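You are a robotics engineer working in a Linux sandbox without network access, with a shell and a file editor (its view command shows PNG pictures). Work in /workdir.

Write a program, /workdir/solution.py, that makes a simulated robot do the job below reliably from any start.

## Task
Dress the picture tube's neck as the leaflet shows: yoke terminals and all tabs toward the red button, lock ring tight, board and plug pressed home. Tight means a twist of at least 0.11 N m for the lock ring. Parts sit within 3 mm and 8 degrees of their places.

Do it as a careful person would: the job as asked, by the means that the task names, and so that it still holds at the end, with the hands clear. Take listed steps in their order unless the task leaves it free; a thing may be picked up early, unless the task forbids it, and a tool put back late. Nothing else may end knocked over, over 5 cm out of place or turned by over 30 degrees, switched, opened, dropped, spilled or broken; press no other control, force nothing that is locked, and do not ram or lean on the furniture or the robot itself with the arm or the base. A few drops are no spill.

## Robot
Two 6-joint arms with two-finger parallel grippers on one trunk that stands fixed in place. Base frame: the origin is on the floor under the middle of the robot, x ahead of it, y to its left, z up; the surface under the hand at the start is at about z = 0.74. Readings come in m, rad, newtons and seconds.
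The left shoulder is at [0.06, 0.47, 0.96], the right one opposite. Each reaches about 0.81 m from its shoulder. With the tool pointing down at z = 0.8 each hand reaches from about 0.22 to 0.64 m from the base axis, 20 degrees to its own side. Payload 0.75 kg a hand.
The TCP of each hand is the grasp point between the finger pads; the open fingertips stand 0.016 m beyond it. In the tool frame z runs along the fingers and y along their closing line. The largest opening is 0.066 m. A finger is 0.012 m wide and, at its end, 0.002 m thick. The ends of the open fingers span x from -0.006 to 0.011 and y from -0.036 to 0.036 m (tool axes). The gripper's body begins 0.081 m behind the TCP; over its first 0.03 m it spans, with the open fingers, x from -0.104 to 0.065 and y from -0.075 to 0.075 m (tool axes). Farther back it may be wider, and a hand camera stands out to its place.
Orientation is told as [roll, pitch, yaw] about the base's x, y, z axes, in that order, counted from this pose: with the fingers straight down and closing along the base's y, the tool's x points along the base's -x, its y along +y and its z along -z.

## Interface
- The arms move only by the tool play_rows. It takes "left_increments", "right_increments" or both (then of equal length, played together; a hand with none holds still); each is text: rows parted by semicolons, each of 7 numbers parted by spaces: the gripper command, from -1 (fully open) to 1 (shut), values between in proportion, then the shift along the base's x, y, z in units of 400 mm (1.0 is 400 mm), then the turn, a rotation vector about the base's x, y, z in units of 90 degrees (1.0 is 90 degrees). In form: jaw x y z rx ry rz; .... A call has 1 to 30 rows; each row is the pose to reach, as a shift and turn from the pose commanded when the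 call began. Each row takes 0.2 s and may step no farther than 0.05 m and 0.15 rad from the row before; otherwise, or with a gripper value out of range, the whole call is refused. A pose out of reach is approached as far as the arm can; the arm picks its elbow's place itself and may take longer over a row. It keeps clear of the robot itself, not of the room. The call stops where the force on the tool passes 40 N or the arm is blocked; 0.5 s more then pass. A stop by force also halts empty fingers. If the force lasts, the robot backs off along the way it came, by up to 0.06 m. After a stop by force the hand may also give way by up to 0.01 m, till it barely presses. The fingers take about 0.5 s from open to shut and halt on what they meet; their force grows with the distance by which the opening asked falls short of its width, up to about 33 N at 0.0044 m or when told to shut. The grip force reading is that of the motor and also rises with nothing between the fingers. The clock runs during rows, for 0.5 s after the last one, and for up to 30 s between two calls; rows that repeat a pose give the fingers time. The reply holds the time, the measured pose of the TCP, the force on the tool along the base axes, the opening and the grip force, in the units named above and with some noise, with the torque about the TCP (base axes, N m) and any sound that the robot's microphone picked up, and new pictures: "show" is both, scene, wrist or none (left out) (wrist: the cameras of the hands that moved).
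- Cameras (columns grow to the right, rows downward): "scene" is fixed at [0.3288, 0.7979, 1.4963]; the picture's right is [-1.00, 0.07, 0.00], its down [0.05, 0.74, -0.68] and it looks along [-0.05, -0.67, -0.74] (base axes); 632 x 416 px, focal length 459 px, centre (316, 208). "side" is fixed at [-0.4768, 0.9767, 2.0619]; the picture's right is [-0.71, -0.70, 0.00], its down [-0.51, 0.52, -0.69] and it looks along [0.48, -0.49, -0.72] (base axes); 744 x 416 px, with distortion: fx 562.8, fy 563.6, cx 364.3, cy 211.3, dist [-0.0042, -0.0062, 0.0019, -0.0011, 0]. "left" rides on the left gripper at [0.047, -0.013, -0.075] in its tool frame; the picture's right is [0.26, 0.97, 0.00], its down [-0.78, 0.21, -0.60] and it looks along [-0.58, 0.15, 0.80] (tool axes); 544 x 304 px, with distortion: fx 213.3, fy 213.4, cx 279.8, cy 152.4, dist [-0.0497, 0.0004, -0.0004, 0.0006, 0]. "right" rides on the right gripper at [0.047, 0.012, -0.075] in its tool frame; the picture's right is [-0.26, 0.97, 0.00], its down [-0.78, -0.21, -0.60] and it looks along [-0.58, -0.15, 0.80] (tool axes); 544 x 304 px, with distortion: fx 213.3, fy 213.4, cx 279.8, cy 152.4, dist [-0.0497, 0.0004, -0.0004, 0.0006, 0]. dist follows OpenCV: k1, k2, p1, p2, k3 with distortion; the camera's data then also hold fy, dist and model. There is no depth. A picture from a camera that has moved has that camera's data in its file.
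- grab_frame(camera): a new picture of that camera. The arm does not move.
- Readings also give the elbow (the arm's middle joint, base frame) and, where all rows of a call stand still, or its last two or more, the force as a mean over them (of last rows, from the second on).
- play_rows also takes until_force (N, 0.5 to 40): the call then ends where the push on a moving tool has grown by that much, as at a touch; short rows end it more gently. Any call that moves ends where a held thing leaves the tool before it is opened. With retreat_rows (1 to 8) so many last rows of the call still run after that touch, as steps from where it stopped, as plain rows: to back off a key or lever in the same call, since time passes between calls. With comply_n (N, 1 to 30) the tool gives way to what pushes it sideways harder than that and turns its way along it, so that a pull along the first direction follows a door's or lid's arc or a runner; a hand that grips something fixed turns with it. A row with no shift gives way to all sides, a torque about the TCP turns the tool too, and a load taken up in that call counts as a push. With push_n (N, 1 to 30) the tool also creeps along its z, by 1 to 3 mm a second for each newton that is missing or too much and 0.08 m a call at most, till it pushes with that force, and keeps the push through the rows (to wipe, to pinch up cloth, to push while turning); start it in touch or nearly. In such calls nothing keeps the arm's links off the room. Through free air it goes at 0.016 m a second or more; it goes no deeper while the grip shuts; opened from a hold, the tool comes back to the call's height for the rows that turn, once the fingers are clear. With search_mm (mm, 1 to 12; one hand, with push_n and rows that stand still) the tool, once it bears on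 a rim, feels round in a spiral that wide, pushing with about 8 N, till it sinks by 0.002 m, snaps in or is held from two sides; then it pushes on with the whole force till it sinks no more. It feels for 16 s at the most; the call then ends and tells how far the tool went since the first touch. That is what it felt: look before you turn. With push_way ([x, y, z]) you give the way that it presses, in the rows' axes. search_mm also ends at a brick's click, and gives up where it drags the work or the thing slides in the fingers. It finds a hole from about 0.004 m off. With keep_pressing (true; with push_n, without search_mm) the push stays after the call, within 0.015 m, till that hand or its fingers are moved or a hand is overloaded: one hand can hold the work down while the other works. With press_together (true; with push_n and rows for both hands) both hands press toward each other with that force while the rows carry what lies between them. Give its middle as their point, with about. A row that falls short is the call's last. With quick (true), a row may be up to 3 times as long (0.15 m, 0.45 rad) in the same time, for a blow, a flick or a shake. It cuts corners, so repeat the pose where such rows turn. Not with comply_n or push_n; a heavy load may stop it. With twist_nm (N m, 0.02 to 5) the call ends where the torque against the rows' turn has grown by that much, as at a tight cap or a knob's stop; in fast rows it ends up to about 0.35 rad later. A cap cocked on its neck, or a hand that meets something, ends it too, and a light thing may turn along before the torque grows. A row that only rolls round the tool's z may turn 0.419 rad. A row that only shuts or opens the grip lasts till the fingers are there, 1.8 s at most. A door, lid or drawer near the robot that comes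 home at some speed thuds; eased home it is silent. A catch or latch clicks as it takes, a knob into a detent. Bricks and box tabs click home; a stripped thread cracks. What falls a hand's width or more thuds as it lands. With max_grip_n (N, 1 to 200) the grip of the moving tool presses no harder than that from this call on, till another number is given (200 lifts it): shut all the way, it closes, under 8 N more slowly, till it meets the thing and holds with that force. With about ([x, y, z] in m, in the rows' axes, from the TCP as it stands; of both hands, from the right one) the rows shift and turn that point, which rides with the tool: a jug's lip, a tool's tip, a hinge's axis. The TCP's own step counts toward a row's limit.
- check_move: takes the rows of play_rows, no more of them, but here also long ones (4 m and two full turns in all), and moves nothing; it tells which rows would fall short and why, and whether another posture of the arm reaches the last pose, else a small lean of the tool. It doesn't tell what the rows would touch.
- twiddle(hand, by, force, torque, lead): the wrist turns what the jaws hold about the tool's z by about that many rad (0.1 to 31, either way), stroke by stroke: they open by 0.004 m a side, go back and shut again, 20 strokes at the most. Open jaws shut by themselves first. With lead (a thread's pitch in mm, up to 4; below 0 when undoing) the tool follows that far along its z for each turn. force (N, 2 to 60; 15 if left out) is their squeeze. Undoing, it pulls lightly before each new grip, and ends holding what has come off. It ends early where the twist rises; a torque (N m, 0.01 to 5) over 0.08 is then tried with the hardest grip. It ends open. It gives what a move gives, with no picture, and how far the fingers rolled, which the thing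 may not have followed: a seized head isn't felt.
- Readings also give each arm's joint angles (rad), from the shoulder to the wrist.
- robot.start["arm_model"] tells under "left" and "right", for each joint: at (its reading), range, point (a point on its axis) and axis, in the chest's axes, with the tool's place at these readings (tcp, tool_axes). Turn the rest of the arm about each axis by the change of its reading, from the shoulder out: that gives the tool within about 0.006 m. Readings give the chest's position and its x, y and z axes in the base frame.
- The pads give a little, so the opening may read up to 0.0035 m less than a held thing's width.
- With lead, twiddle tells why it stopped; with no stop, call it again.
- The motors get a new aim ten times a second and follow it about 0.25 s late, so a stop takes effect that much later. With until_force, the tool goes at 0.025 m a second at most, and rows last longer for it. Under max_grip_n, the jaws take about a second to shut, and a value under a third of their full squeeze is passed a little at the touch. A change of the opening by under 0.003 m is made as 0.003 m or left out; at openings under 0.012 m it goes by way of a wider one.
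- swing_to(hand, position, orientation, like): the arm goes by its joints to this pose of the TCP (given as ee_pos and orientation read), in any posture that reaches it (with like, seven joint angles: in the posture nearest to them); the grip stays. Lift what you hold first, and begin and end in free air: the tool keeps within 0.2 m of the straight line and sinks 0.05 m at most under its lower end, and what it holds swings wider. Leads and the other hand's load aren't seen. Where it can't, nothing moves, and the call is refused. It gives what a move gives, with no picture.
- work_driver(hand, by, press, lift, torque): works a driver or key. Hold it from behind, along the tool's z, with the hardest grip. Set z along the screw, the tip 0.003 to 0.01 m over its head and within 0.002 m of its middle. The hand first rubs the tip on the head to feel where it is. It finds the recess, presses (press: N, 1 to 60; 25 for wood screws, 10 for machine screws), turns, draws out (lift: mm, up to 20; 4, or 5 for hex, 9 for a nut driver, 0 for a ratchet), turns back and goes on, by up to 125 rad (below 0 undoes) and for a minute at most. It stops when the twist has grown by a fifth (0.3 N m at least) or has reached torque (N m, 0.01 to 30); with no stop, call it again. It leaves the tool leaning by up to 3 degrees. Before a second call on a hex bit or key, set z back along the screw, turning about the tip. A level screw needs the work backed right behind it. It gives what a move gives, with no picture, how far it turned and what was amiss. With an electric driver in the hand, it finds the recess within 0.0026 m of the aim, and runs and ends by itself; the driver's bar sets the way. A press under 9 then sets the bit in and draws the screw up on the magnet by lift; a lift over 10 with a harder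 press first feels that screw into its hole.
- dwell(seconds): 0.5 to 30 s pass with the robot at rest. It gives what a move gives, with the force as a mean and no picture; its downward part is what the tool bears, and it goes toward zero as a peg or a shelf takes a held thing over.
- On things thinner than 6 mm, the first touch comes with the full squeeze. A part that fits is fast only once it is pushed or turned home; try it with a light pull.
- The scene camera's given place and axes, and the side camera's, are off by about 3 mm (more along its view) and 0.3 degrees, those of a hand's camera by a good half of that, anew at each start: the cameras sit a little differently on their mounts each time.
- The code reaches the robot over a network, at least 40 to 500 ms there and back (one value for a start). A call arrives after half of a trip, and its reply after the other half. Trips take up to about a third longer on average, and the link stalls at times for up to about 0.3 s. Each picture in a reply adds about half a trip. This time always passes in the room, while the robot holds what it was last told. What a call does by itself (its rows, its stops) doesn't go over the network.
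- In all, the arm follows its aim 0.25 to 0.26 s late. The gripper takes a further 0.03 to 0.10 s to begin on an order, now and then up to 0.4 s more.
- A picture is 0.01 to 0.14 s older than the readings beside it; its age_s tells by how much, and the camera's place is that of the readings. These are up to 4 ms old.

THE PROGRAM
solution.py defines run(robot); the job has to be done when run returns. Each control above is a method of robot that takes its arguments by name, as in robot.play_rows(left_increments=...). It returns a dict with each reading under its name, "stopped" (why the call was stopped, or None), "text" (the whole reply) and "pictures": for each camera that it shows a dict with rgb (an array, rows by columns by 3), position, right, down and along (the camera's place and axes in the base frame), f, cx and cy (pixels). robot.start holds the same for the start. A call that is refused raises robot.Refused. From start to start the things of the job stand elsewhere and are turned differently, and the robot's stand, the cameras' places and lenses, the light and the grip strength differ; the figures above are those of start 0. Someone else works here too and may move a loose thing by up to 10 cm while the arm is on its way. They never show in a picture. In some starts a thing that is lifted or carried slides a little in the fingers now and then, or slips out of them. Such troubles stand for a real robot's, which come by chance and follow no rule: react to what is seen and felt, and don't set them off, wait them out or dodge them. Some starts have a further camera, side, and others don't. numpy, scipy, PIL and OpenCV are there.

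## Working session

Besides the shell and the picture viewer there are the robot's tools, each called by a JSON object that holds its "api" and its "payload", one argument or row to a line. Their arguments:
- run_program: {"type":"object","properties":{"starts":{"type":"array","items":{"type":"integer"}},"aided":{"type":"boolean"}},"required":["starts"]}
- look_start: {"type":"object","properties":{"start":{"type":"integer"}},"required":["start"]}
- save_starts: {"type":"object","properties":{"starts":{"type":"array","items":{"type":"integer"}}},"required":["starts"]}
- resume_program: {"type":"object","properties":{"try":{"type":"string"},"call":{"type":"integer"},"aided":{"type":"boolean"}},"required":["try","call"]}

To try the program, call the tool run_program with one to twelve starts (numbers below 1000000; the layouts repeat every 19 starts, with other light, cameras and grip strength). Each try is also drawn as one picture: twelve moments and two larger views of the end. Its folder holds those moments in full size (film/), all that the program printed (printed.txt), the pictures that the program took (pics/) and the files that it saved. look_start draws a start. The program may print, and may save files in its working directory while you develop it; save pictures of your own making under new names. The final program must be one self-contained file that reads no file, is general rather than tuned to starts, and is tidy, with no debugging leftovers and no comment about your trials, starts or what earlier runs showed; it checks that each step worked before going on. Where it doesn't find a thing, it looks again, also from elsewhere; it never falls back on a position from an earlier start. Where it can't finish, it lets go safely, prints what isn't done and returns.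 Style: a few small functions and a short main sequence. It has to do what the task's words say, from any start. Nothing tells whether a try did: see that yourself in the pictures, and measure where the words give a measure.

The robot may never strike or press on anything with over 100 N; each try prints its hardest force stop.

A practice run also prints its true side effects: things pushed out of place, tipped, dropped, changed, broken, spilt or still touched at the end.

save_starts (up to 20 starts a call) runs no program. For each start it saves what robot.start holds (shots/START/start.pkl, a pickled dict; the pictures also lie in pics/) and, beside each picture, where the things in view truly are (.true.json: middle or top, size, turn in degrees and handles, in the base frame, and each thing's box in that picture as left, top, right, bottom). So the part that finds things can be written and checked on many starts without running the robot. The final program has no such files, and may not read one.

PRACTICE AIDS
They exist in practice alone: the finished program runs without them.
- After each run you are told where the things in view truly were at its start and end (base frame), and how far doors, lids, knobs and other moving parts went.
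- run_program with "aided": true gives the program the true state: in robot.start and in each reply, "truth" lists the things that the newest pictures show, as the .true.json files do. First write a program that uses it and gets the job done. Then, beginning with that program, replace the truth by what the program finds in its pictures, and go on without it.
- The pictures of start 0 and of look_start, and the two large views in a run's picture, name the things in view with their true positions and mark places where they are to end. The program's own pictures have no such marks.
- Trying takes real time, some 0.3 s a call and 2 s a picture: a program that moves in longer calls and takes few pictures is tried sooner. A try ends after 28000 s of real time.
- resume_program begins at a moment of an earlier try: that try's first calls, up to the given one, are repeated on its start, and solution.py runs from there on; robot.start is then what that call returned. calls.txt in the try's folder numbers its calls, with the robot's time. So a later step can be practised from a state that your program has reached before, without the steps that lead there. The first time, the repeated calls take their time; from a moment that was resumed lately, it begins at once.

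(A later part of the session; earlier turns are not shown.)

```bash
cd /workdir && ls src dev tools && wc -l src/*.py && cat src/55_ways.py
```

```text
dev:
base0.py
c1.py
d1.py
e1.py
e2.py
e3.py
e4.py
k2.py
kin.py
m1.py
m2.py
m3.py
m4.py
m5.py
r1.py
r2.py
rec.py
resume.txt
s1.py
trials.py
vis0.py
x1.py
x2.py
x3.py
x4.py
x5.py

src:
10_geom.py
15_shapes.py
20_arm.py
30_vision.py
40_map.py
50_bench.py
55_ways.py
60_hold.py
65_seat.py
70_finish.py

tools:
bp.py
build.sh
bundle.py
c1.py
col.py
crop.py
d1.py
dim.py
dims.py
ed.py
fg.py
fr.py
fr2.py
g1.py
g2.py
gl.py
gs.py
gs2.py
ik1.py
jumps.py
l7.py
lib.py
m2a.py
mkcp.py
mont.py
names.py
p1.py
p2.py
p3.py
p4.py
p5.py
pic.py
pl.py
pose.py
q1.py
q2.py
q3.py
sv.py
sv2.py
sv3.py
sw.py
t1.py
t2.py
t3.py
t4.py
t5.py
t6.py
t7.py
tr.py
tube.py
vt.py
w1.py
w2.py
wall.py
y1.py
y2.py
y3.py
y4.py
y5.py
y6.py
y7.py
y8.py
   124 src/10_geom.py
   172 src/15_shapes.py
   245 src/20_arm.py
   240 src/30_vision.py
   106 src/40_map.py
   230 src/50_bench.py
   218 src/55_ways.py
   317 src/60_hold.py
   177 src/65_seat.py
   198 src/70_finish.py
  2027 total


# ---------------------------------------------------------------- ways through the room

PARK = np.array([-0.1, -0.39, 1.8, 0, 1.73, 0])
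# Where the left hand goes to see the table from a safe height: x, y, yaw and lean. The right hand mirrors it.
STATIONS = [(0.32, 0.42, 0, -20), (0.40, 0.40, -70, -15), (0.30, 0.30, 40, -15), (0.36, 0.24, -30, -25),
            (0.42, 0.28, -120, -5), (0.33, 0.14, -60, 0), (0.29, 0.15, 10, -10), (0.28, 0.05, -10, 0)]
SWEEP = np.array([0.6, 0.6, 0.5, 0.2, 0.2, 0.12])  # about how far the hand moves for a radian of each joint
DETOURS = np.array([[swivel, -rise, -bend, 0, 0, 0] for swivel in (0, -0.15, 0.15)
                    for rise, bend in ((0.15, 0), (0.3, 0), (0.5, 0), (0.3, -0.2), (0.5, -0.4), (0.1, 0.2))])


def clearance(bench, arm, q, opening=None, without=None):
    """The least room that the arm has at any of these joint readings; with an opening, its fingers and load as well."""
    tool, (elbow, wrist, _) = arm.tool_at(q), arm.links(q)
    groups = [(apply(tool, HAND.points), 2 * MM), (np.linspace(elbow, wrist, 8), 42 * MM)]
    if opening is not None:
        groups.append((apply(tool, fingers(opening).points), 0))
        if arm.held and arm.held != without:
            groups.append((apply(tool @ arm.grip, SHAPES[arm.held].points), 0))
    points = np.concatenate([group.reshape(-1, 3) for group, _ in groups])
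    margins = np.concatenate([np.full(group.size // 3, margin) for group, margin in groups])
    floor = points[:, 2] - LEVELS.min()
    if bench.tube:
        floor = np.minimum(floor, JOB_BOARD.distance(frame(spot(bench.tube.pose)), points))
    least = (floor - margins + 3 * MM * (margins == 0)).min()
    for shape, pose in bench.standing(without):
        near = length(points - spot(pose)) < shape.size + 0.08
        if near.any():
            least = min(least, (shape.distance(pose, points[near]) - margins[near]).min())
    return least


def stretch(a, b):
    """Joint readings, close together, from a to b."""
    return np.linspace(a, b, 3 + int(abs(b - a) @ SWEEP / 0.02))


def route(bench, arm, goal):
    """Joint readings by way of which the arm gets to its goal with room to spare, or None."""
    @functools.cache
    def room(q):
        return clearance(bench, arm, np.array(q), arm.width)

    def detours(q):
        lifted = arm.joints_for(shifted(arm.tool_at(q), np.outer([0.04, 0.08, 0.14, 0.2], Z)), q[3])
        options = [*lifted, *(q + DETOURS), np.r_[q[0], PARK[1:3], q[3:]], PARK]
        return [q] + [option for option in options if arm.room(option) > 0 and room(tuple(option)) > 25 * MM]

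    @functools.cache
    def clear(a, b):
        path = stretch(np.array(a), np.array(b))
        if a[4] * b[4] < 0:
            return clearance(bench, arm, path, arm.width) > 70 * MM
        near_end = min(room(a), room(b), 26 * MM) - 4 * MM
        return clearance(bench, arm, path[1:-1], arm.width) > near_end and \
            (len(path) < 10 or clearance(bench, arm, path[4:-4], arm.width) > 18 * MM)

    routes = [np.array([arm.q, a, b, goal]) for a, b in itertools.product(detours(arm.q), detours(goal))]
    for stops in sorted(routes, key=lambda stops: (abs(np.diff(stops, axis=0)) @ SWEEP).sum()):
        if all(clear(*map(tuple, stops[i:i + 2])) for i in (0, 2, 1)):
            return stops[1:]
    return None


def swing_along(arm, goal):
    """Swing to the goal, in shorter parts where the tool would stray far from the straight line."""
    if abs(goal - arm.q).max() < 0.03:
        return
    path = spot(arm.forward(stretch(arm.q, goal)))
    straight = np.linspace(path[0], path[-1], len(path))
    if length(path - straight).max() > 0.13 or path[:, 2].min() < straight[:, 2].min() - 0.025:
        swing_along(arm, (arm.q + goal) / 2)
        swing_along(arm, goal)
    elif not arm.swing(goal):
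        raise Trouble(f"the {arm.name} arm was stopped: {arm.reply['stopped']}")


def travel(bench, arm, goal):
    """Take an arm to these joint readings, with the other one out of the way."""
    for other in bench.arms:
        if other is not arm and abs(other.q - PARK).max() > 0.1 and goal is not PARK:
            travel(bench, other, PARK)
    stops = route(bench, arm, goal)
    if stops is None:
        raise Trouble(f"the {arm.name} arm finds no free way")
    for stop in stops:
        swing_along(arm, stop)


def park(bench):
    for arm in bench.arms:
        travel(bench, arm, PARK)


def awkwardness(arm, q):
    """A cost for joint readings: high near the limits and near a straight wrist, endless past them."""
    room, bend = arm.room(q), abs(q[..., 4])
    return np.where((room > 0.03) & (bend > 0.15), ramp(room, 0.2, 0) ** 2 + ramp(bend, 0.45, 0.15) ** 2, np.inf)


def cheapest(costs, surcharge, tries=400):
    """Index and amount of the lowest cost, counting a surcharge that is dear to work out. The index may be None."""
    best, least = None, np.inf
    for flat in np.argsort(costs, axis=None)[:tries]:
        index = np.unravel_index(flat, costs.shape)
        if costs[index] >= least - 0.05:
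            break
        if (total := costs[index] + surcharge(index)) < least:
            best, least = index, total
    return best, least


def unless(good):
    return 0.0 if good else np.inf


def tightness(bench, arm, q, opening, without, least, roomy):
    """A cost for joint readings that bring the hand close to things, endless where the fingers have less than least."""
    slack = clearance(bench, arm, q, opening, without) - least
    if slack < 0:
        return np.inf
    room = clearance(bench, arm, q, None, without)
    return 2 * ramp(slack, 1.5 * MM, 0) + 2 * ramp(room, roomy, 3 * MM) ** 2 + unless(room > 3 * MM)


def inspect(bench, point, distance, toward, slope, arms=None, wholly=False):
    """Look at a point, as nearly as can be from this distance, from the side given by a heading and at a slope."""
    arms = arms or bench.arms
    yaws, leans, farther = np.meshgrid(np.arange(0, 360, 15) * DEG, np.arange(-36, 50, 12) * DEG, [0, 0.03, 0.06, 0.1])
    sight, axes = unit(np.array([-0.27, 0, 1])), hand_axes(yaws, leans)
    q = np.array([arm.joints_for(frame(point, axes) @ frame(-spot(arm.eye) - np.multiply.outer(distance + farther, sight)))
                  for arm in arms])
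    wanted = -turn(Z, toward) @ turn(Y, np.pi / 2 - slope) @ Z
    costs = 3 * angle_between(axes @ sight, wanted) ** 2 + 6 * farther + [
        awkwardness(arm, its) + 0.5 * (abs(arm.q - PARK).max() < 0.1) for arm, its in zip(arms, q)]
    best, _ = cheapest(costs, lambda i: unless(clearance(bench, arms[i[0]], q[i], arms[i[0]].width) > 20 * MM))
    if best is None:
        return None
    travel(bench, arms[best[0]], q[best])
    return bench.observe(arms[best[0]].look(), wholly)


# ---------------------------------------------------------------- looking for things

def glance(bench, arm):
    return bench.observe(arm.look())


def examine(bench, mark):
    """Look at a loose thing closely from three sides and settle how it lies. It is struck off if it is not there."""
    first = np.pi / 2 * np.sign(mark.middle[1])
    views = [inspect(bench, mark.middle, 0.11 + 0.7 * mark.shape.size, first + side, 60 * DEG) for side in (0, 2.1, -2.1)]
    views = [view for view in views if view]
    if mark in bench.loose and views:
        bench.update(*views)
        bench.identify(views, mark)
        fitted = any(other.name == mark.name and length(other.middle - mark.middle) < 2 * MM for other in bench.stack)
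        if fitted or len(mark.sightings) < len(views) / 2:
            bench.loose.remove(mark)
        print("   examined", mark.name, spot(mark.pose) * 1e3, "slant %.0f" % (slant(mark.pose) / DEG), [round(s.share, 2) for s in mark.sightings])  # dev


def search(bench, name, around):
    """Look over the table bit by bit, outward from a point, till no thing of this kind is missing."""
    tube = spot(bench.tube.pose)
    grid = [tube + (x, y, 0) for x in np.arange(-0.2, 0.21, 0.05) for y in np.arange(-0.45, 0.46, 0.05)]
    grid = [place for place in grid if bench.room_at(place) > -3 * MM]
    for side in (0, np.pi):
        places = sorted(grid, key=lambda place: length(place - around))
        while places and name in bench.missing():
            place = places.pop(0)
            if view := inspect(bench, place, 0.24, np.arctan2(*(place - tube)[1::-1]) + side, 70 * DEG):
                places = [place for place in places if length(place - spot(view.pose)) > 0.31 or
                          share_seen(view, SHAPES[name], frame(place) @ lying(name), bench.scenery(view)) < 0.9]


def mind_tall(bench):
    """Before a hand goes low, see from a safe height that nothing tall has been moved."""
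    for mark in bench.tall:
        inspect(bench, mark.middle, 0.22, np.pi, 70 * DEG)
        search(bench, mark.name, mark.middle)


def scan(bench, arm):
    """Pictures of an arm's half of the table from a safe height."""
    views = []
    for x, y, yaw, lean in STATIONS:
        swing_along(arm, arm.joints_for(frame((x, -arm.side * y, 0.99), hand_axes(-arm.side * yaw * DEG, lean * DEG))))
        views.append(glance(bench, arm))
    swing_along(arm, PARK)
    return views


def survey(bench):
    """Map the table, and learn the arms' reading errors on the way."""
    park(bench)
    bench.discover([View(bench.robot.grab_frame(camera="scene")["pictures"]["scene"])], ["tube"])
    views = [view for arm in bench.arms for view in scan(bench, arm)]
    bench.review(views)
    bench.discover(views, bench.missing() + ["holder"])
    bench.review(views)
    if not bench.tube:
        raise Lost("the picture tube is not to be seen")
    bench.stack.append(bench.loose.pop(bench.loose.index(bench.tube)))
    for arm, (side, slope) in itertools.product(bench.arms, ((0.2, 30), (1.2, 55), (2, 35))):
        inspect(bench, spot(bench.tube.pose) + 0.13 * Z, 0.2, np.pi + arm.side * side, slope * DEG, [arm])
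    for name in bench.missing():
        search(bench, name, spot(bench.tube.pose) + 0.2 * X)
    for mark in [mark for mark in bench.loose if mark.name == "plug"]:
        examine(bench, mark)
    for mark in list(bench.loose):
        if mark.name in ON_RESTS and mark.pose[2, 3] > MAT + 4 * MM:
            bench.fixtures.append((REST, upright([*mark.pose[:2, 3], LEVELS[1]], heading(bench.tube.pose))))
        elif mark.name == "holder":
            bench.fixtures.append((mark.shape, upright([*mark.pose[:2, 3], MAT], heading(mark.pose))))
            bench.loose.remove(mark)
```

```bash
cd /workdir && cat src/10_geom.py src/15_shapes.py src/20_arm.py
```

```text
import contextlib
import functools
import itertools
from dataclasses import dataclass, field

import cv2
import numpy as np
from scipy import ndimage
from scipy.spatial import ConvexHull
from scipy.spatial.transform import Rotation

MM = 0.001
DEG = np.pi / 180
X, Y, Z = np.eye(3)
SKEW = np.array([np.cross(np.eye(3), axis).ravel() for axis in (X, Y, Z)])
inverse = np.linalg.inv


class Trouble(Exception):
    """A step did not work out."""


class Lost(Exception):
    """A thing is not to be found, so the job cannot go on."""


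class BadGrip(Trouble):
    """The held part has to be laid down and taken anew."""


# ---------------------------------------------------------------- geometry
# Poses are 4 x 4 matrices. Most helpers also take whole stacks of their arguments.

def length(vector):
    return np.sqrt(np.square(vector).sum(-1))


def unit(vector):
    return vector / (length(vector)[..., None] + 1e-12)


def wrap(angle, period=2 * np.pi):
    return (angle + period / 2) % period - period / 2


def ramp(value, zero, one):
    return np.clip((value - zero) / (one - zero), 0, 1)


def rot(vector):
    """Rotation matrix of a rotation vector."""
    vector = np.asarray(vector, float)
    angle = length(vector)[..., None, None] + 1e-12
    skew = (vector @ SKEW).reshape(*vector.shape, 3) / angle
    return np.eye(3) + np.sin(angle) * skew + (1 - np.cos(angle)) * skew @ skew


def turn(axis, angle):
    return rot(np.multiply.outer(angle, axis))


def frame(origin=(0, 0, 0), axes=np.eye(3)):
    pose = np.zeros(np.broadcast_shapes(np.shape(origin)[:-1], np.shape(axes)[:-2]) + (4, 4))
    pose[..., :3, :3], pose[..., :3, 3], pose[..., 3, 3] = axes, origin, 1
    return pose


def spot(pose):
    return pose[..., :3, 3]


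def upright(origin, yaw=0.0):
    return frame(origin, turn(Z, yaw))


def apply(pose, points):
    return points @ np.swapaxes(pose[..., :3, :3], -1, -2) + spot(pose)[..., None, :]


def shifted(pose, shift):
    return frame(spot(pose) + shift, pose[..., :3, :3])


def nudge(change):
    """The pose given by six numbers: a shift and a rotation vector."""
    return frame(change[..., :3], rot(change[..., 3:6]))


def offset(a, b):
    """The six numbers that lead from pose a to pose b, in a's axes."""
    step = inverse(a) @ b
    turned = Rotation.from_matrix(step[..., :3, :3].reshape(-1, 3, 3)).as_rotvec()
    return np.concatenate([spot(step), turned.reshape(spot(step).shape)], -1)


def gap(a, b):
    """Distance and angle between two poses."""
    step = offset(a, b)
    return length(step[..., :3]), length(step[..., 3:])


def heading(pose):
    return np.arctan2(pose[..., 1, 0], pose[..., 0, 0])


def angle_between(a, b):
    return np.arccos(np.clip((a * b).sum(-1), -1, 1))


def slant(pose):
    """Angle between a pose's z axis and the vertical."""
    return angle_between(pose[..., :3, 2], Z)


def hand_axes(yaw, lean=0.0):
    """Tool axes with the fingers down, then leant so that they point along the yaw."""
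    return turn(Z, yaw) @ turn(Y, np.pi - lean)


def linearise(function, count):
    """Value and derivatives at zero of a function of count numbers."""
    values = function(np.eye(count + 1, count, -1) * 1e-5)
    return values[0], np.moveaxis(values[1:] - values[0], 0, -1) / 1e-5


# ---------------------------------------------------------------- shapes (sizes in millimetres)

class Pipe:
    """An upright cylinder, hollow if it has a bore. Edges are measured only where their rounding is given."""

    def __init__(self, colour, radius, bore, heights, rounding=None):
        self.colour, self.rounding = colour, rounding
        self.radius, self.bore = radius * MM, bore * MM
        self.low, self.high = np.array(heights) * MM
        self.points = np.concatenate([self.circle(self.radius, z, 6 * MM)
                                      for z in np.linspace(self.low, self.high, 2 + int((self.high - self.low) / 0.015))])

    @staticmethod
    def circle(radius, z, spacing):
        angles = np.linspace(0, 2 * np.pi, int(2 * np.pi * radius / spacing) + 4, endpoint=False)
        return np.column_stack([radius * np.cos(angles), radius * np.sin(angles), np.full(len(angles), z)])

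    @staticmethod
    def within(radius, origin, rays):
        a, b = np.square(rays[:, :2]).sum(1) + 1e-12, rays[:, :2] @ origin[:2]
        square = b * b - a * (origin[:2] @ origin[:2] - radius ** 2)
        root = np.where(square > 0, np.sqrt(abs(square)), -np.inf)
        return (-b - root) / a, (-b + root) / a

    def hit(self, origin, rays):
        """How far along each ray the solid begins."""
        ends = np.array([[self.low - origin[2]], [self.high - origin[2]]]) / (rays[:, 2] + 1e-12)
        enter, leave = self.within(self.radius, origin, rays)
        near, far = np.maximum(ends.min(0), enter), np.minimum(ends.max(0), leave)
        if self.bore:
            enter, leave = self.within(self.bore, origin, rays)
            near = np.where((enter < near) & (near < leave), leave, near)
        return np.where((0 < near) & (near < far), near, np.inf)

    def distance(self, points):
        r = length(points[:, :2])
        across = np.maximum(r - self.radius, self.bore - r if self.bore else -1)
        along = np.maximum(self.low - points[:, 2], points[:, 2] - self.high)
        return np.where((across > 0) & (along > 0), np.hypot(across, along), np.maximum(across, along))

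    def edges(self, eye, spacing):
        """Points on the rims and on the outline as seen from eye, each with the edge's direction."""
        for radius, z in itertools.product({self.radius, self.bore} - {0}, (self.low, self.high)):
            points = self.circle(radius, z, spacing)
            yield points, unit(np.cross(Z, points))
        if length(eye[:2]) > self.radius:
            heights = np.arange(self.low + spacing, self.high - spacing, spacing)
            for side in (-1, 1):
                angle = np.arctan2(eye[1], eye[0]) + side * np.arccos(self.radius / length(eye[:2]))
                yield turn(Z, angle)[:, 0] * self.radius + np.outer(heights, Z), np.tile(Z, (len(heights), 1))


class Block:
    """A box, or a tapered one if its far end has other sides."""

    def __init__(self, colour, xs, ys, heights, rounding=None, far=None, spacing=12):
        self.colour, self.rounding = colour, rounding
        self.low, self.high = np.array(sorted(heights)) * MM
        ends = zip(((xs, ys), far or (xs, ys)), heights)
        self.corners = np.array([[[(x, y, z) for y in end[1]] for x in end[0]] for end, z in ends]) * MM
        self.planes = np.unique(ConvexHull(self.corners.reshape(-1, 3)).equations.round(9), axis=0)
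        points = self.corners
        for axis in range(3):
            count = min(2 + int(length(np.diff(self.corners, axis=axis)).max() / MM / spacing), 12)
            points = np.linspace(points.take(0, axis), points.take(1, axis), count, axis=axis)
        points = points.reshape(-1, 3)
        self.points = points[self.distance(points) > -0.1 * MM]

    def hit(self, origin, rays):
        """How far along each ray the solid begins."""
        rate = self.planes[:, :3] @ rays.T + 1e-12
        crossing = -(self.planes @ np.append(origin, 1))[:, None] / rate
        near, far = np.where(rate < 0, crossing, 0).max(0), np.where(rate > 0, crossing, np.inf).min(0)
        return np.where((0 < near) & (near < far), near, np.inf)

    def distance(self, points):
        return (self.planes[:, :3] @ points.T + self.planes[:, 3:]).max(0)

    def edges(self, eye, spacing):
        """Points on the edges, each with the edge's direction."""
        for axis in range(3):
            for a, b in zip(*(self.corners.take(end, axis).reshape(4, 3) for end in (0, 1))):
                points = np.linspace(a, b, 2 + int(length(b - a) / spacing))[1:-1]
                yield points, np.tile(unit(b - a), (len(points), 1))


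class Shape:
    """Solids that belong together. The origin is under the middle; tabs and terminals point along x."""

    def __init__(self, *solids, period=2 * np.pi, level=None):
        self.solids, self.period = solids, period
        self.points = np.concatenate([solid.points for solid in solids])
        self.height = self.points[:, 2].max()
        self.level = self.height if level is None else level * MM
        self.size = length(self.points).max()
        self.radius = length(self.points[:, :2]).max()
        self.colours = sorted({solid.colour for solid in solids} - {"any", "shade"})

    def distance(self, pose, points):
        local = apply(inverse(pose), points)
        return np.min([solid.distance(local) for solid in self.solids], axis=0)


def cast(rays, placed):
    """Depth and colour of what rays from the origin meet first among (shape, pose) pairs."""
    depth, colour = np.full(len(rays), np.inf), np.full(len(rays), "any", "U8")
    for shape, pose in placed:
        origin, local = spot(inverse(pose)), rays @ pose[:3, :3]
        for solid in shape.solids:
            hit = solid.hit(origin, local)
            nearer = hit < depth
            depth[nearer], colour[nearer] = hit[nearer], solid.colour
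    return depth, colour


def plus_minus(*halves):
    return [(-half, half) for half in halves]


def magnet(colour):
    return Shape(Pipe(colour, 23, 15.3, (0, 4), 1.6), Block(colour, (21, 33), (-5, 5), (0.5, 3.1), 1.2))


@functools.cache
def finger_pair(opening, margin):
    inner = opening / 2 - margin
    return Shape(*(Block("any", (-2 - margin, 8 + margin), (side * inner, side * (inner + 2 + 2 * margin)),
                         (16 + margin, -56), far=((-33 - margin, 34 + margin), (side * (inner + 5), side * (inner + 29))),
                         spacing=7) for side in (-1, 1)))


def fingers(opening, margin=0):
    """The fingers in the tool frame."""
    return finger_pair(round(opening / MM), margin)


ROUND = 0.0
SHAPES = {
    "cushion": Shape(Pipe("black", 28, 19.3, (0, 6), 3), period=ROUND),
    "yoke": Shape(Pipe("cream", 15.1, 13, (38, 86), 4), Pipe("cream", 13.5, 11.6, (38, 86), 0),
                  Pipe("shade", 12, 0, (38, 72)), Pipe("cream", 23.1, 0, (33.5, 37.8), 1),
                  Block("cream", (22.2, 32.9), (-10.7, 10.7), (11.3, 29.8), 0.5), Pipe("copper", 29.1, 0, (0, 10), 1),
                  Pipe("copper", 25.5, 0, (0, 21)), Pipe("any", 21.5, 0, (21, 34)), level=45),
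    "red ring": magnet("red"), "blue ring": magnet("blue"), "yellow ring": magnet("yellow"),
    "spacer": Shape(Pipe("grey", 21.2, 15.5, (0, 3), 1.4), period=ROUND),
    "lock ring": Shape(Pipe("white", 21, 15.2, (10.5, 12), 1.4), Pipe("any", 21, 15.2, (0, 10.5)), period=ROUND),
    "board": Shape(Block("green", *plus_minus(23, 23), (13, 14.8), 0.5),
                   Block("dark", *plus_minus(6, 10), (14.8, 24.7), 1.5),
                   Block("any", *plus_minus(8, 10), (0, 13)), period=np.pi, level=15),
    "plug": Shape(Block("orange", *plus_minus(6, 10), (0, 16), 1.2),
                  *(Block("brass", (-1.2, 1.2), (y - 1.2, y + 1.2), (-7.5, 0), 1.2) for y in (-5, 5)),
                  period=np.pi, level=8),
    "holder": Shape(Block("wood", *plus_minus(11, 15), (0, 10), 1), period=np.pi),
    "tube": Shape(Block("wood", *plus_minus(76, 92), (2, 8), 4), Block("felt", *plus_minus(71, 87), (0, 9)),
                  Block("slate", *plus_minus(52, 68), (8, 28), far=plus_minus(65, 82)),
                  Block("slate", *plus_minus(65, 82), (28, 68), far=plus_minus(28, 28)),
                  Block("red", (40, 53), (-7, 7), (50, 59)),
                  Pipe("glass", 30, 0, (68.5, 69.7), 0), Pipe("glass", 15, 0, (69.7, 80)),
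                  Pipe("glass", 11.5, 0, (69.7, 174), 5), Block("dark", *plus_minus(4.9, 7.1), (174, 185), 2), level=10),
}
# In the shadow of the hand the lock ring's top is no lighter than its sides.
HELD_SHAPES = {**SHAPES, "lock ring": Shape(Pipe("pale", 21.3, 15.3, (0, 12), 1.4), period=ROUND)}
SOLDER_PADS = np.array([(x, y, 14.8) for x, y in
                        ((-18, 14.5), (20, 8), (-13, 9.5), (-17, -8.5), (-14.5, 17.5), (21, -10.5))]) * MM
REST = Shape(Block("any", *plus_minus(29, 6.5), (-8, 0)))
PLATFORM = Shape(Block("any", (-300, 195), (-800, 800), (700, 835), spacing=999))
LEAFLET = Shape(Block("any", (128, 335), (-215, 215), (0, 270), far=((320, 335), (-215, 215)), spacing=999))
JOB_BOARD = Shape(Block("any", (-200, 330), (-360, 360), (-20, 0), spacing=999))
HAND = Shape(Block("any", (-26, 26), (-79, 79), (-96, -74)), Block("any", (37, 58), (-22, 22), (-88, -66)),
             Block("any", (-42, 24), (-36, 36), (-135, -82)), Block("any", (-116, -42), (-36, 36), (-138, -94)),
             Pipe("any", 44, 0, (-230, -135)))

# ---------------------------------------------------------------- the arms

JOINTS = [0, 1, 3, 4, 5, 6]
OPEN = 0.066
FINGERTIP = np.array([3, 0, 16]) * MM
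# Spread of the reading errors: joint zeros, sag of three joints, base shift, camera mount.
ERROR_SPREAD = np.array([12, 15, 15, 40, 50, 40, 8, 6, 3, 12, 12, 12, 1.5, 1.5, 1.5, 3, 3, 3]) * MM
# Torque (N m) on each joint from the upper arm, the forearm and the hand when they stick out level.
GRAVITY = np.array([[0, 6.9, 0, 0, 0, 0], [0, 4.1, 4.1, 0, 0, 0], [0, 0.8, 0.8, 0, 0.8, 0]])
COMPLIANCE = 0.0027  # rad for each N m
FRICTION = np.array([4, 2, 2, 2.3, 2.5, 6.5]) * MM
NEGLIGIBLE = np.array([0.8, 0.8, 1, 1.5, 1.5, 4]) * MM


def camera_pose(picture):
    axes = np.column_stack([picture["right"], picture["down"], picture["along"]])
    return frame(picture["position"], Rotation.from_matrix(axes).as_matrix())


class Kinematics:
    """Where one arm is at given joint readings, allowing for the errors of those readings."""

    def __init__(self, start, name):
        model = start["arm_model"][name]
        points = np.array(model["point"])[JOINTS]
        upper = points[2] - points[1]
        self.name, self.side = name, np.sign(model["axis"][0][2])
        self.shoulder = points[1] + start["chest position"]
        self.upper, self.fore, self.hand = length(np.array([upper, points[4] - points[2], model["tcp"] - points[4]]))
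        self.crank = np.arctan2(upper @ turn(Z, self.side * model["at"][0])[:, 0], upper[2]) - model["at"][1]
        self.limits = np.array(model["range"])[JOINTS].T
        self.errors = np.zeros(len(ERROR_SPREAD))
        tool = self.forward(np.array(start[name + "_joint angles"])[JOINTS])
        self.mount = inverse(tool) @ camera_pose(start["pictures"][name])

    def links(self, q):
        """Elbow, wrist and tool axes at joint angles q."""
        q = np.moveaxis(q, -1, 0)
        swivel = turn(Z, self.side * q[0])
        elbow = self.shoulder + self.upper * (swivel @ turn(Y, q[1] + self.crank))[..., 2]
        forearm = swivel @ turn(Y, q[1] + q[2])
        axes = forearm @ turn(Z, self.side * q[3]) @ turn(Y, q[4]) @ turn(Z, self.side * q[5])
        return elbow, elbow + self.fore * forearm[..., 2], axes

    def forward(self, q):
        _, wrist, axes = self.links(q)
        return frame(wrist + self.hand * axes[..., 2], axes)

    def backward(self, pose, roll):
        """Joint angles for a tool pose, with the elbow up and the forearm's roll nearest to the given one."""
        w = np.moveaxis(spot(pose) - self.hand * pose[..., :3, 2] - self.shoulder, -1, 0)
        cosine = (np.square(w).sum(0) - self.upper ** 2 - self.fore ** 2) / (2 * self.upper * self.fore)
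        bend, bearing = np.arccos(np.clip(cosine, -1, 1)), np.arctan2(w[1], w[0])
        rise = np.arctan2(np.hypot(w[0], w[1]), w[2]) - np.arctan2(self.fore * np.sin(bend), self.upper + self.fore * cosine)
        m = turn(Y, -rise - bend) @ turn(Z, -bearing) @ pose[..., :3, :3]
        flip = np.where(np.cos(self.side * np.arctan2(m[..., 1, 2], m[..., 0, 2]) - roll) < 0, -1, 1)
        return np.stack([self.side * bearing, rise - self.crank, bend + self.crank,
                         self.side * np.arctan2(flip * m[..., 1, 2], flip * m[..., 0, 2]),
                         flip * np.arccos(np.clip(m[..., 2, 2], -1, 1)),
                         self.side * np.arctan2(flip * m[..., 2, 1], -flip * m[..., 2, 0])], -1)

    def levers(self, q):
        """How far the upper arm, the forearm and the hand stick out, as shares of their lengths."""
        return np.sin(q @ np.array([[0, 0, 0], [1, 1, 1], [0, 1, 1], [0, 0, 0], [0, 0, 1], [0, 0, 0]]) + self.crank * X)

    def offsets(self, q, errors):
        return errors[..., :6] + (errors[..., 6:9] * self.levers(q)) @ np.eye(6)[[1, 2, 4]]

    def tool_at(self, q, errors=None):
        """Where the tool truly is when the joints read q."""
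        errors = self.errors if errors is None else errors
        return shifted(self.forward(q + self.offsets(q, errors)), errors[..., 9:12])

    def camera_at(self, q, errors=None):
        errors = self.errors if errors is None else errors
        return self.tool_at(q, errors) @ self.mount @ nudge(errors[..., 12:])

    def joints_for(self, pose, roll=0.0):
        """The readings at which the tool is truly at the pose."""
        q = self.backward(shifted(pose, -self.errors[9:12]), roll)
        return q - self.offsets(q - self.errors[:6], self.errors)

    def room(self, q):
        """How far (rad) joint angles are from their limits and from a stretched or folded elbow."""
        limits = np.minimum(q - self.limits[0], self.limits[1] - q).min(-1)
        return np.minimum(limits, np.minimum((q[..., 2] - self.crank - 0.16) / 2, 2.85 - q[..., 2]))


class Arm(Kinematics):
    """One arm in motion. It aims past its goal by the sag and the friction of its joints, and learns both."""

    def __init__(self, robot, name):
        super().__init__(robot.start, name)
        self.robot, self.jaw, self.snapped = robot, -1.0, False
        self.read(robot.start)
        self.aim, self.looks, self.tints = self.q, [], []
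        self.lag, self.friction = np.zeros(6), FRICTION.copy()
        self.held, self.grip = None, frame()

    @property
    def pose(self):
        return self.tool_at(self.q)

    @property
    def eye(self):
        """The camera's pose in the tool frame."""
        return self.mount @ nudge(self.errors[12:])

    def read(self, reply):
        self.reply = reply
        self.q = np.array(reply[self.name + "_joint angles"])[JOINTS]
        self.width = reply[self.name + "_gripper_width"]
        self.snapped |= any(word in (reply.get("heard") or "") for word in ("snap", "click"))
        return not reply["stopped"]

    def aims(self, q, way):
        """What to command so that joints which move this way (1, -1, or 0 at rest) come to q."""
        load = self.levers(q) @ GRAVITY
        return q + self.lag - COMPLIANCE * load + way * (self.friction + COMPLIANCE / 2 * abs(load))

    def pressing(self, q, newtons):
        """What to command so that the fingertips at q press straight down on what is under them."""
        levers = -linearise(lambda step: spot(self.forward(q + step) @ frame(FINGERTIP * Z))[:, 2], 6)[1]
        return self.aims(q, np.clip(levers / 0.05, -1, 1)) + COMPLIANCE * newtons * levers

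    def play(self, aims, **options):
        start, poses = self.forward(self.aim), self.forward(np.array(aims))
        turns = Rotation.from_matrix(poses[:, :3, :3] @ start[:3, :3].T).as_rotvec()
        rows = np.column_stack([np.full(len(poses), self.jaw), (spot(poses) - spot(start)) / 0.4, turns / (np.pi / 2)])
        text = ";".join(" ".join(f"{value:.6f}" for value in row) for row in rows)
        try:
            done = self.read(self.robot.play_rows(**{self.name + "_increments": text}, **options))
        except self.robot.Refused as refusal:
            raise Trouble(f"a move of the {self.name} arm was refused: {refusal}") from None
        self.aim = aims[-1] if done else self.aims(self.q, 0)
        return done

    def swing(self, q):
        """Go by the joints, through free air. Rows can do that too, but not by way of a straight wrist."""
        aim = self.aims(q, np.sign(q - self.q) * (abs(q - self.q) > 0.02))
        pose = self.forward(aim)
        angles = Rotation.from_matrix(pose[:3, :3] @ hand_axes(0).T).as_euler("xyz")
        try:
            reply = self.robot.swing_to(hand=self.name, position=spot(pose).tolist(), orientation=angles.tolist(),
                                        like=np.insert(aim, 2, 0).tolist())
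        except self.robot.Refused:
            path = np.linspace(self.q, q, 3 + int(abs(q - self.q).sum() / 0.07))[1:]
            straight = np.flatnonzero(abs(path[:, 4]) < 0.2)
            if not len(straight) and q[4] * self.q[4] > 0:
                return all(self.follow(part) for part in np.array_split(path, 1 + len(path) // 26))
            stops = [path[i] for i in (straight[0] - 1, straight[-1] + 1) if 0 < i < len(path) - 1] if len(straight) else []
            if not stops:
                raise Trouble(f"the {self.name} arm cannot swing on from here") from None
            return all(self.swing(stop) for stop in stops + [q])
        self.aim = aim
        return self.read(reply)

    def near(self, goal):
        """The joint readings for a pose close by."""
        return self.q + wrap(self.joints_for(goal, self.q[3]) - self.q)

    def line(self, goal, step):
        """Joint readings along the straight way to a pose."""
        change = offset(self.pose, goal)
        count = min(int(max(length(change[:3]) / step, length(change[3:]) / 0.05)) + 1, 26)
        path = self.joints_for(self.pose @ nudge(np.linspace(change / count, change, count)), self.q[3])
        path += np.round((self.q - path[0]) / (2 * np.pi)) * 2 * np.pi
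        if self.room(path).min() < -0.04 or abs(np.diff(path, axis=0, prepend=[self.q])).max() > 0.5:
            raise Trouble(f"the {self.name} arm cannot go straight on from here")
        return path

    def go(self, goal, step=10 * MM, **options):
        """Go straight to a pose."""
        return self.follow(self.line(goal, step), **options)

    def follow(self, path, free=True, **options):
        """Go by way of these joint readings. In free air the joints are then eased, so that they do not creep on."""
        last, way, aims = self.q, np.zeros(6), []
        for q in path:
            moved = abs(q - last) > NEGLIGIBLE
            way, last = np.where(moved, np.sign(q - last), way), np.where(moved, q, last)
            aims.append(self.aims(last, way))
        if not self.play(aims + aims[-1:] * 2 + [self.aims(last, 0)] * free, **options):
            return False
        if free:
            short = np.clip(last - self.q, -12 * MM, 12 * MM) * abs(way)
            self.lag += 0.5 * short
            self.friction = np.clip(self.friction + 0.15 * short * way, FRICTION - 2 * MM, FRICTION + 5 * MM)
        return True

    def settle(self, goal, within=0.7 * MM):
        """Go to a pose and correct till the readings agree with it, but do not push against what is in the way."""
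        learnt, stalls = (self.lag.copy(), self.friction), 0
        for attempt in range(8):
            before, (distance, angle) = self.pose, gap(self.pose, goal)
            if max(distance, angle * 0.06) < within * (1 + attempt / 8):
                return
            stalls += 2 * (not self.go(goal)) + (distance > 3 * MM and gap(before, self.pose)[0] < 0.25 * distance)
            if stalls > 1:
                break
        if stalls > 1 or gap(self.pose, goal)[0] > within + 3 * MM:
            self.lag, self.friction = learnt
            raise Trouble(f"the {self.name} arm does not get to its place")

    def wiggle(self, goal, radius):
        """Creep straight to a pose while the wrist goes round in small circles, so that a tight fit finds its way in."""
        for path in np.split(np.linspace(self.q, self.near(goal), 48), 2):
            phase = np.arange(24) * np.pi / 3
            size = radius / self.hand * np.minimum(np.minimum(np.arange(1, 25), np.arange(23, -1, -1)) / 2, 1)
            path[:, 3] += size * np.sin(phase) / np.sin(path[:, 4])
            path[:, 4] += size * np.cos(phase)
            self.follow(path)

    def roll(self, angle):
        """Turn the last joint to this angle."""
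        path = np.linspace(self.q, np.append(self.q[:5], angle), 2 + int(abs(angle - self.q[5]) / 0.13))[1:]
        for part in np.array_split(path, 1 + len(path) // 23):
            self.follow(part)

    def open_to(self, opening, newtons=200):
        self.jaw = float(np.clip(1 - 2 * opening / OPEN, -1, 1))
        self.play([self.aim] * 3, max_grip_n=newtons)

    def refine(self, given):
        """Sharpen the joint readings with a camera pose, which is free of their steps but has a bias of its own."""
        def tools(bias):
            true = frame(spot(cameras) + bias[:, None, :3], rot(bias[:, None, 3:6]) @ cameras[:, :3, :3])
            return true @ inverse(self.mount @ nudge(bias[:, None, 6:]))

        self.looks.append((self.forward(self.q), given))
        read, cameras = np.array(self.looks).swapaxes(0, 1)
        errors, slopes = linearise(lambda bias: offset(read, tools(bias)) * [5, 5, 5, 1, 1, 1], 12)
        bias = -np.linalg.lstsq(np.vstack([slopes.reshape(-1, 12), 0.7 * np.eye(6, 12)]),
                                np.append(errors, np.zeros(6)), rcond=None)[0]
        self.q = self.q + wrap(self.backward(tools(bias[None])[0, -1], self.q[3]) - self.q)
        self.mount = self.mount @ nudge(bias[6:])

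    def look(self):
        """A new picture from the hand's camera, with the fingers marked as hiding what is behind them."""
        picture = self.robot.grab_frame(camera=self.name)["pictures"][self.name]
        self.refine(camera_pose(picture))
        view = View(picture, self)
        view.hide(fingers(self.width, 2), inverse(self.eye))
        return view
```

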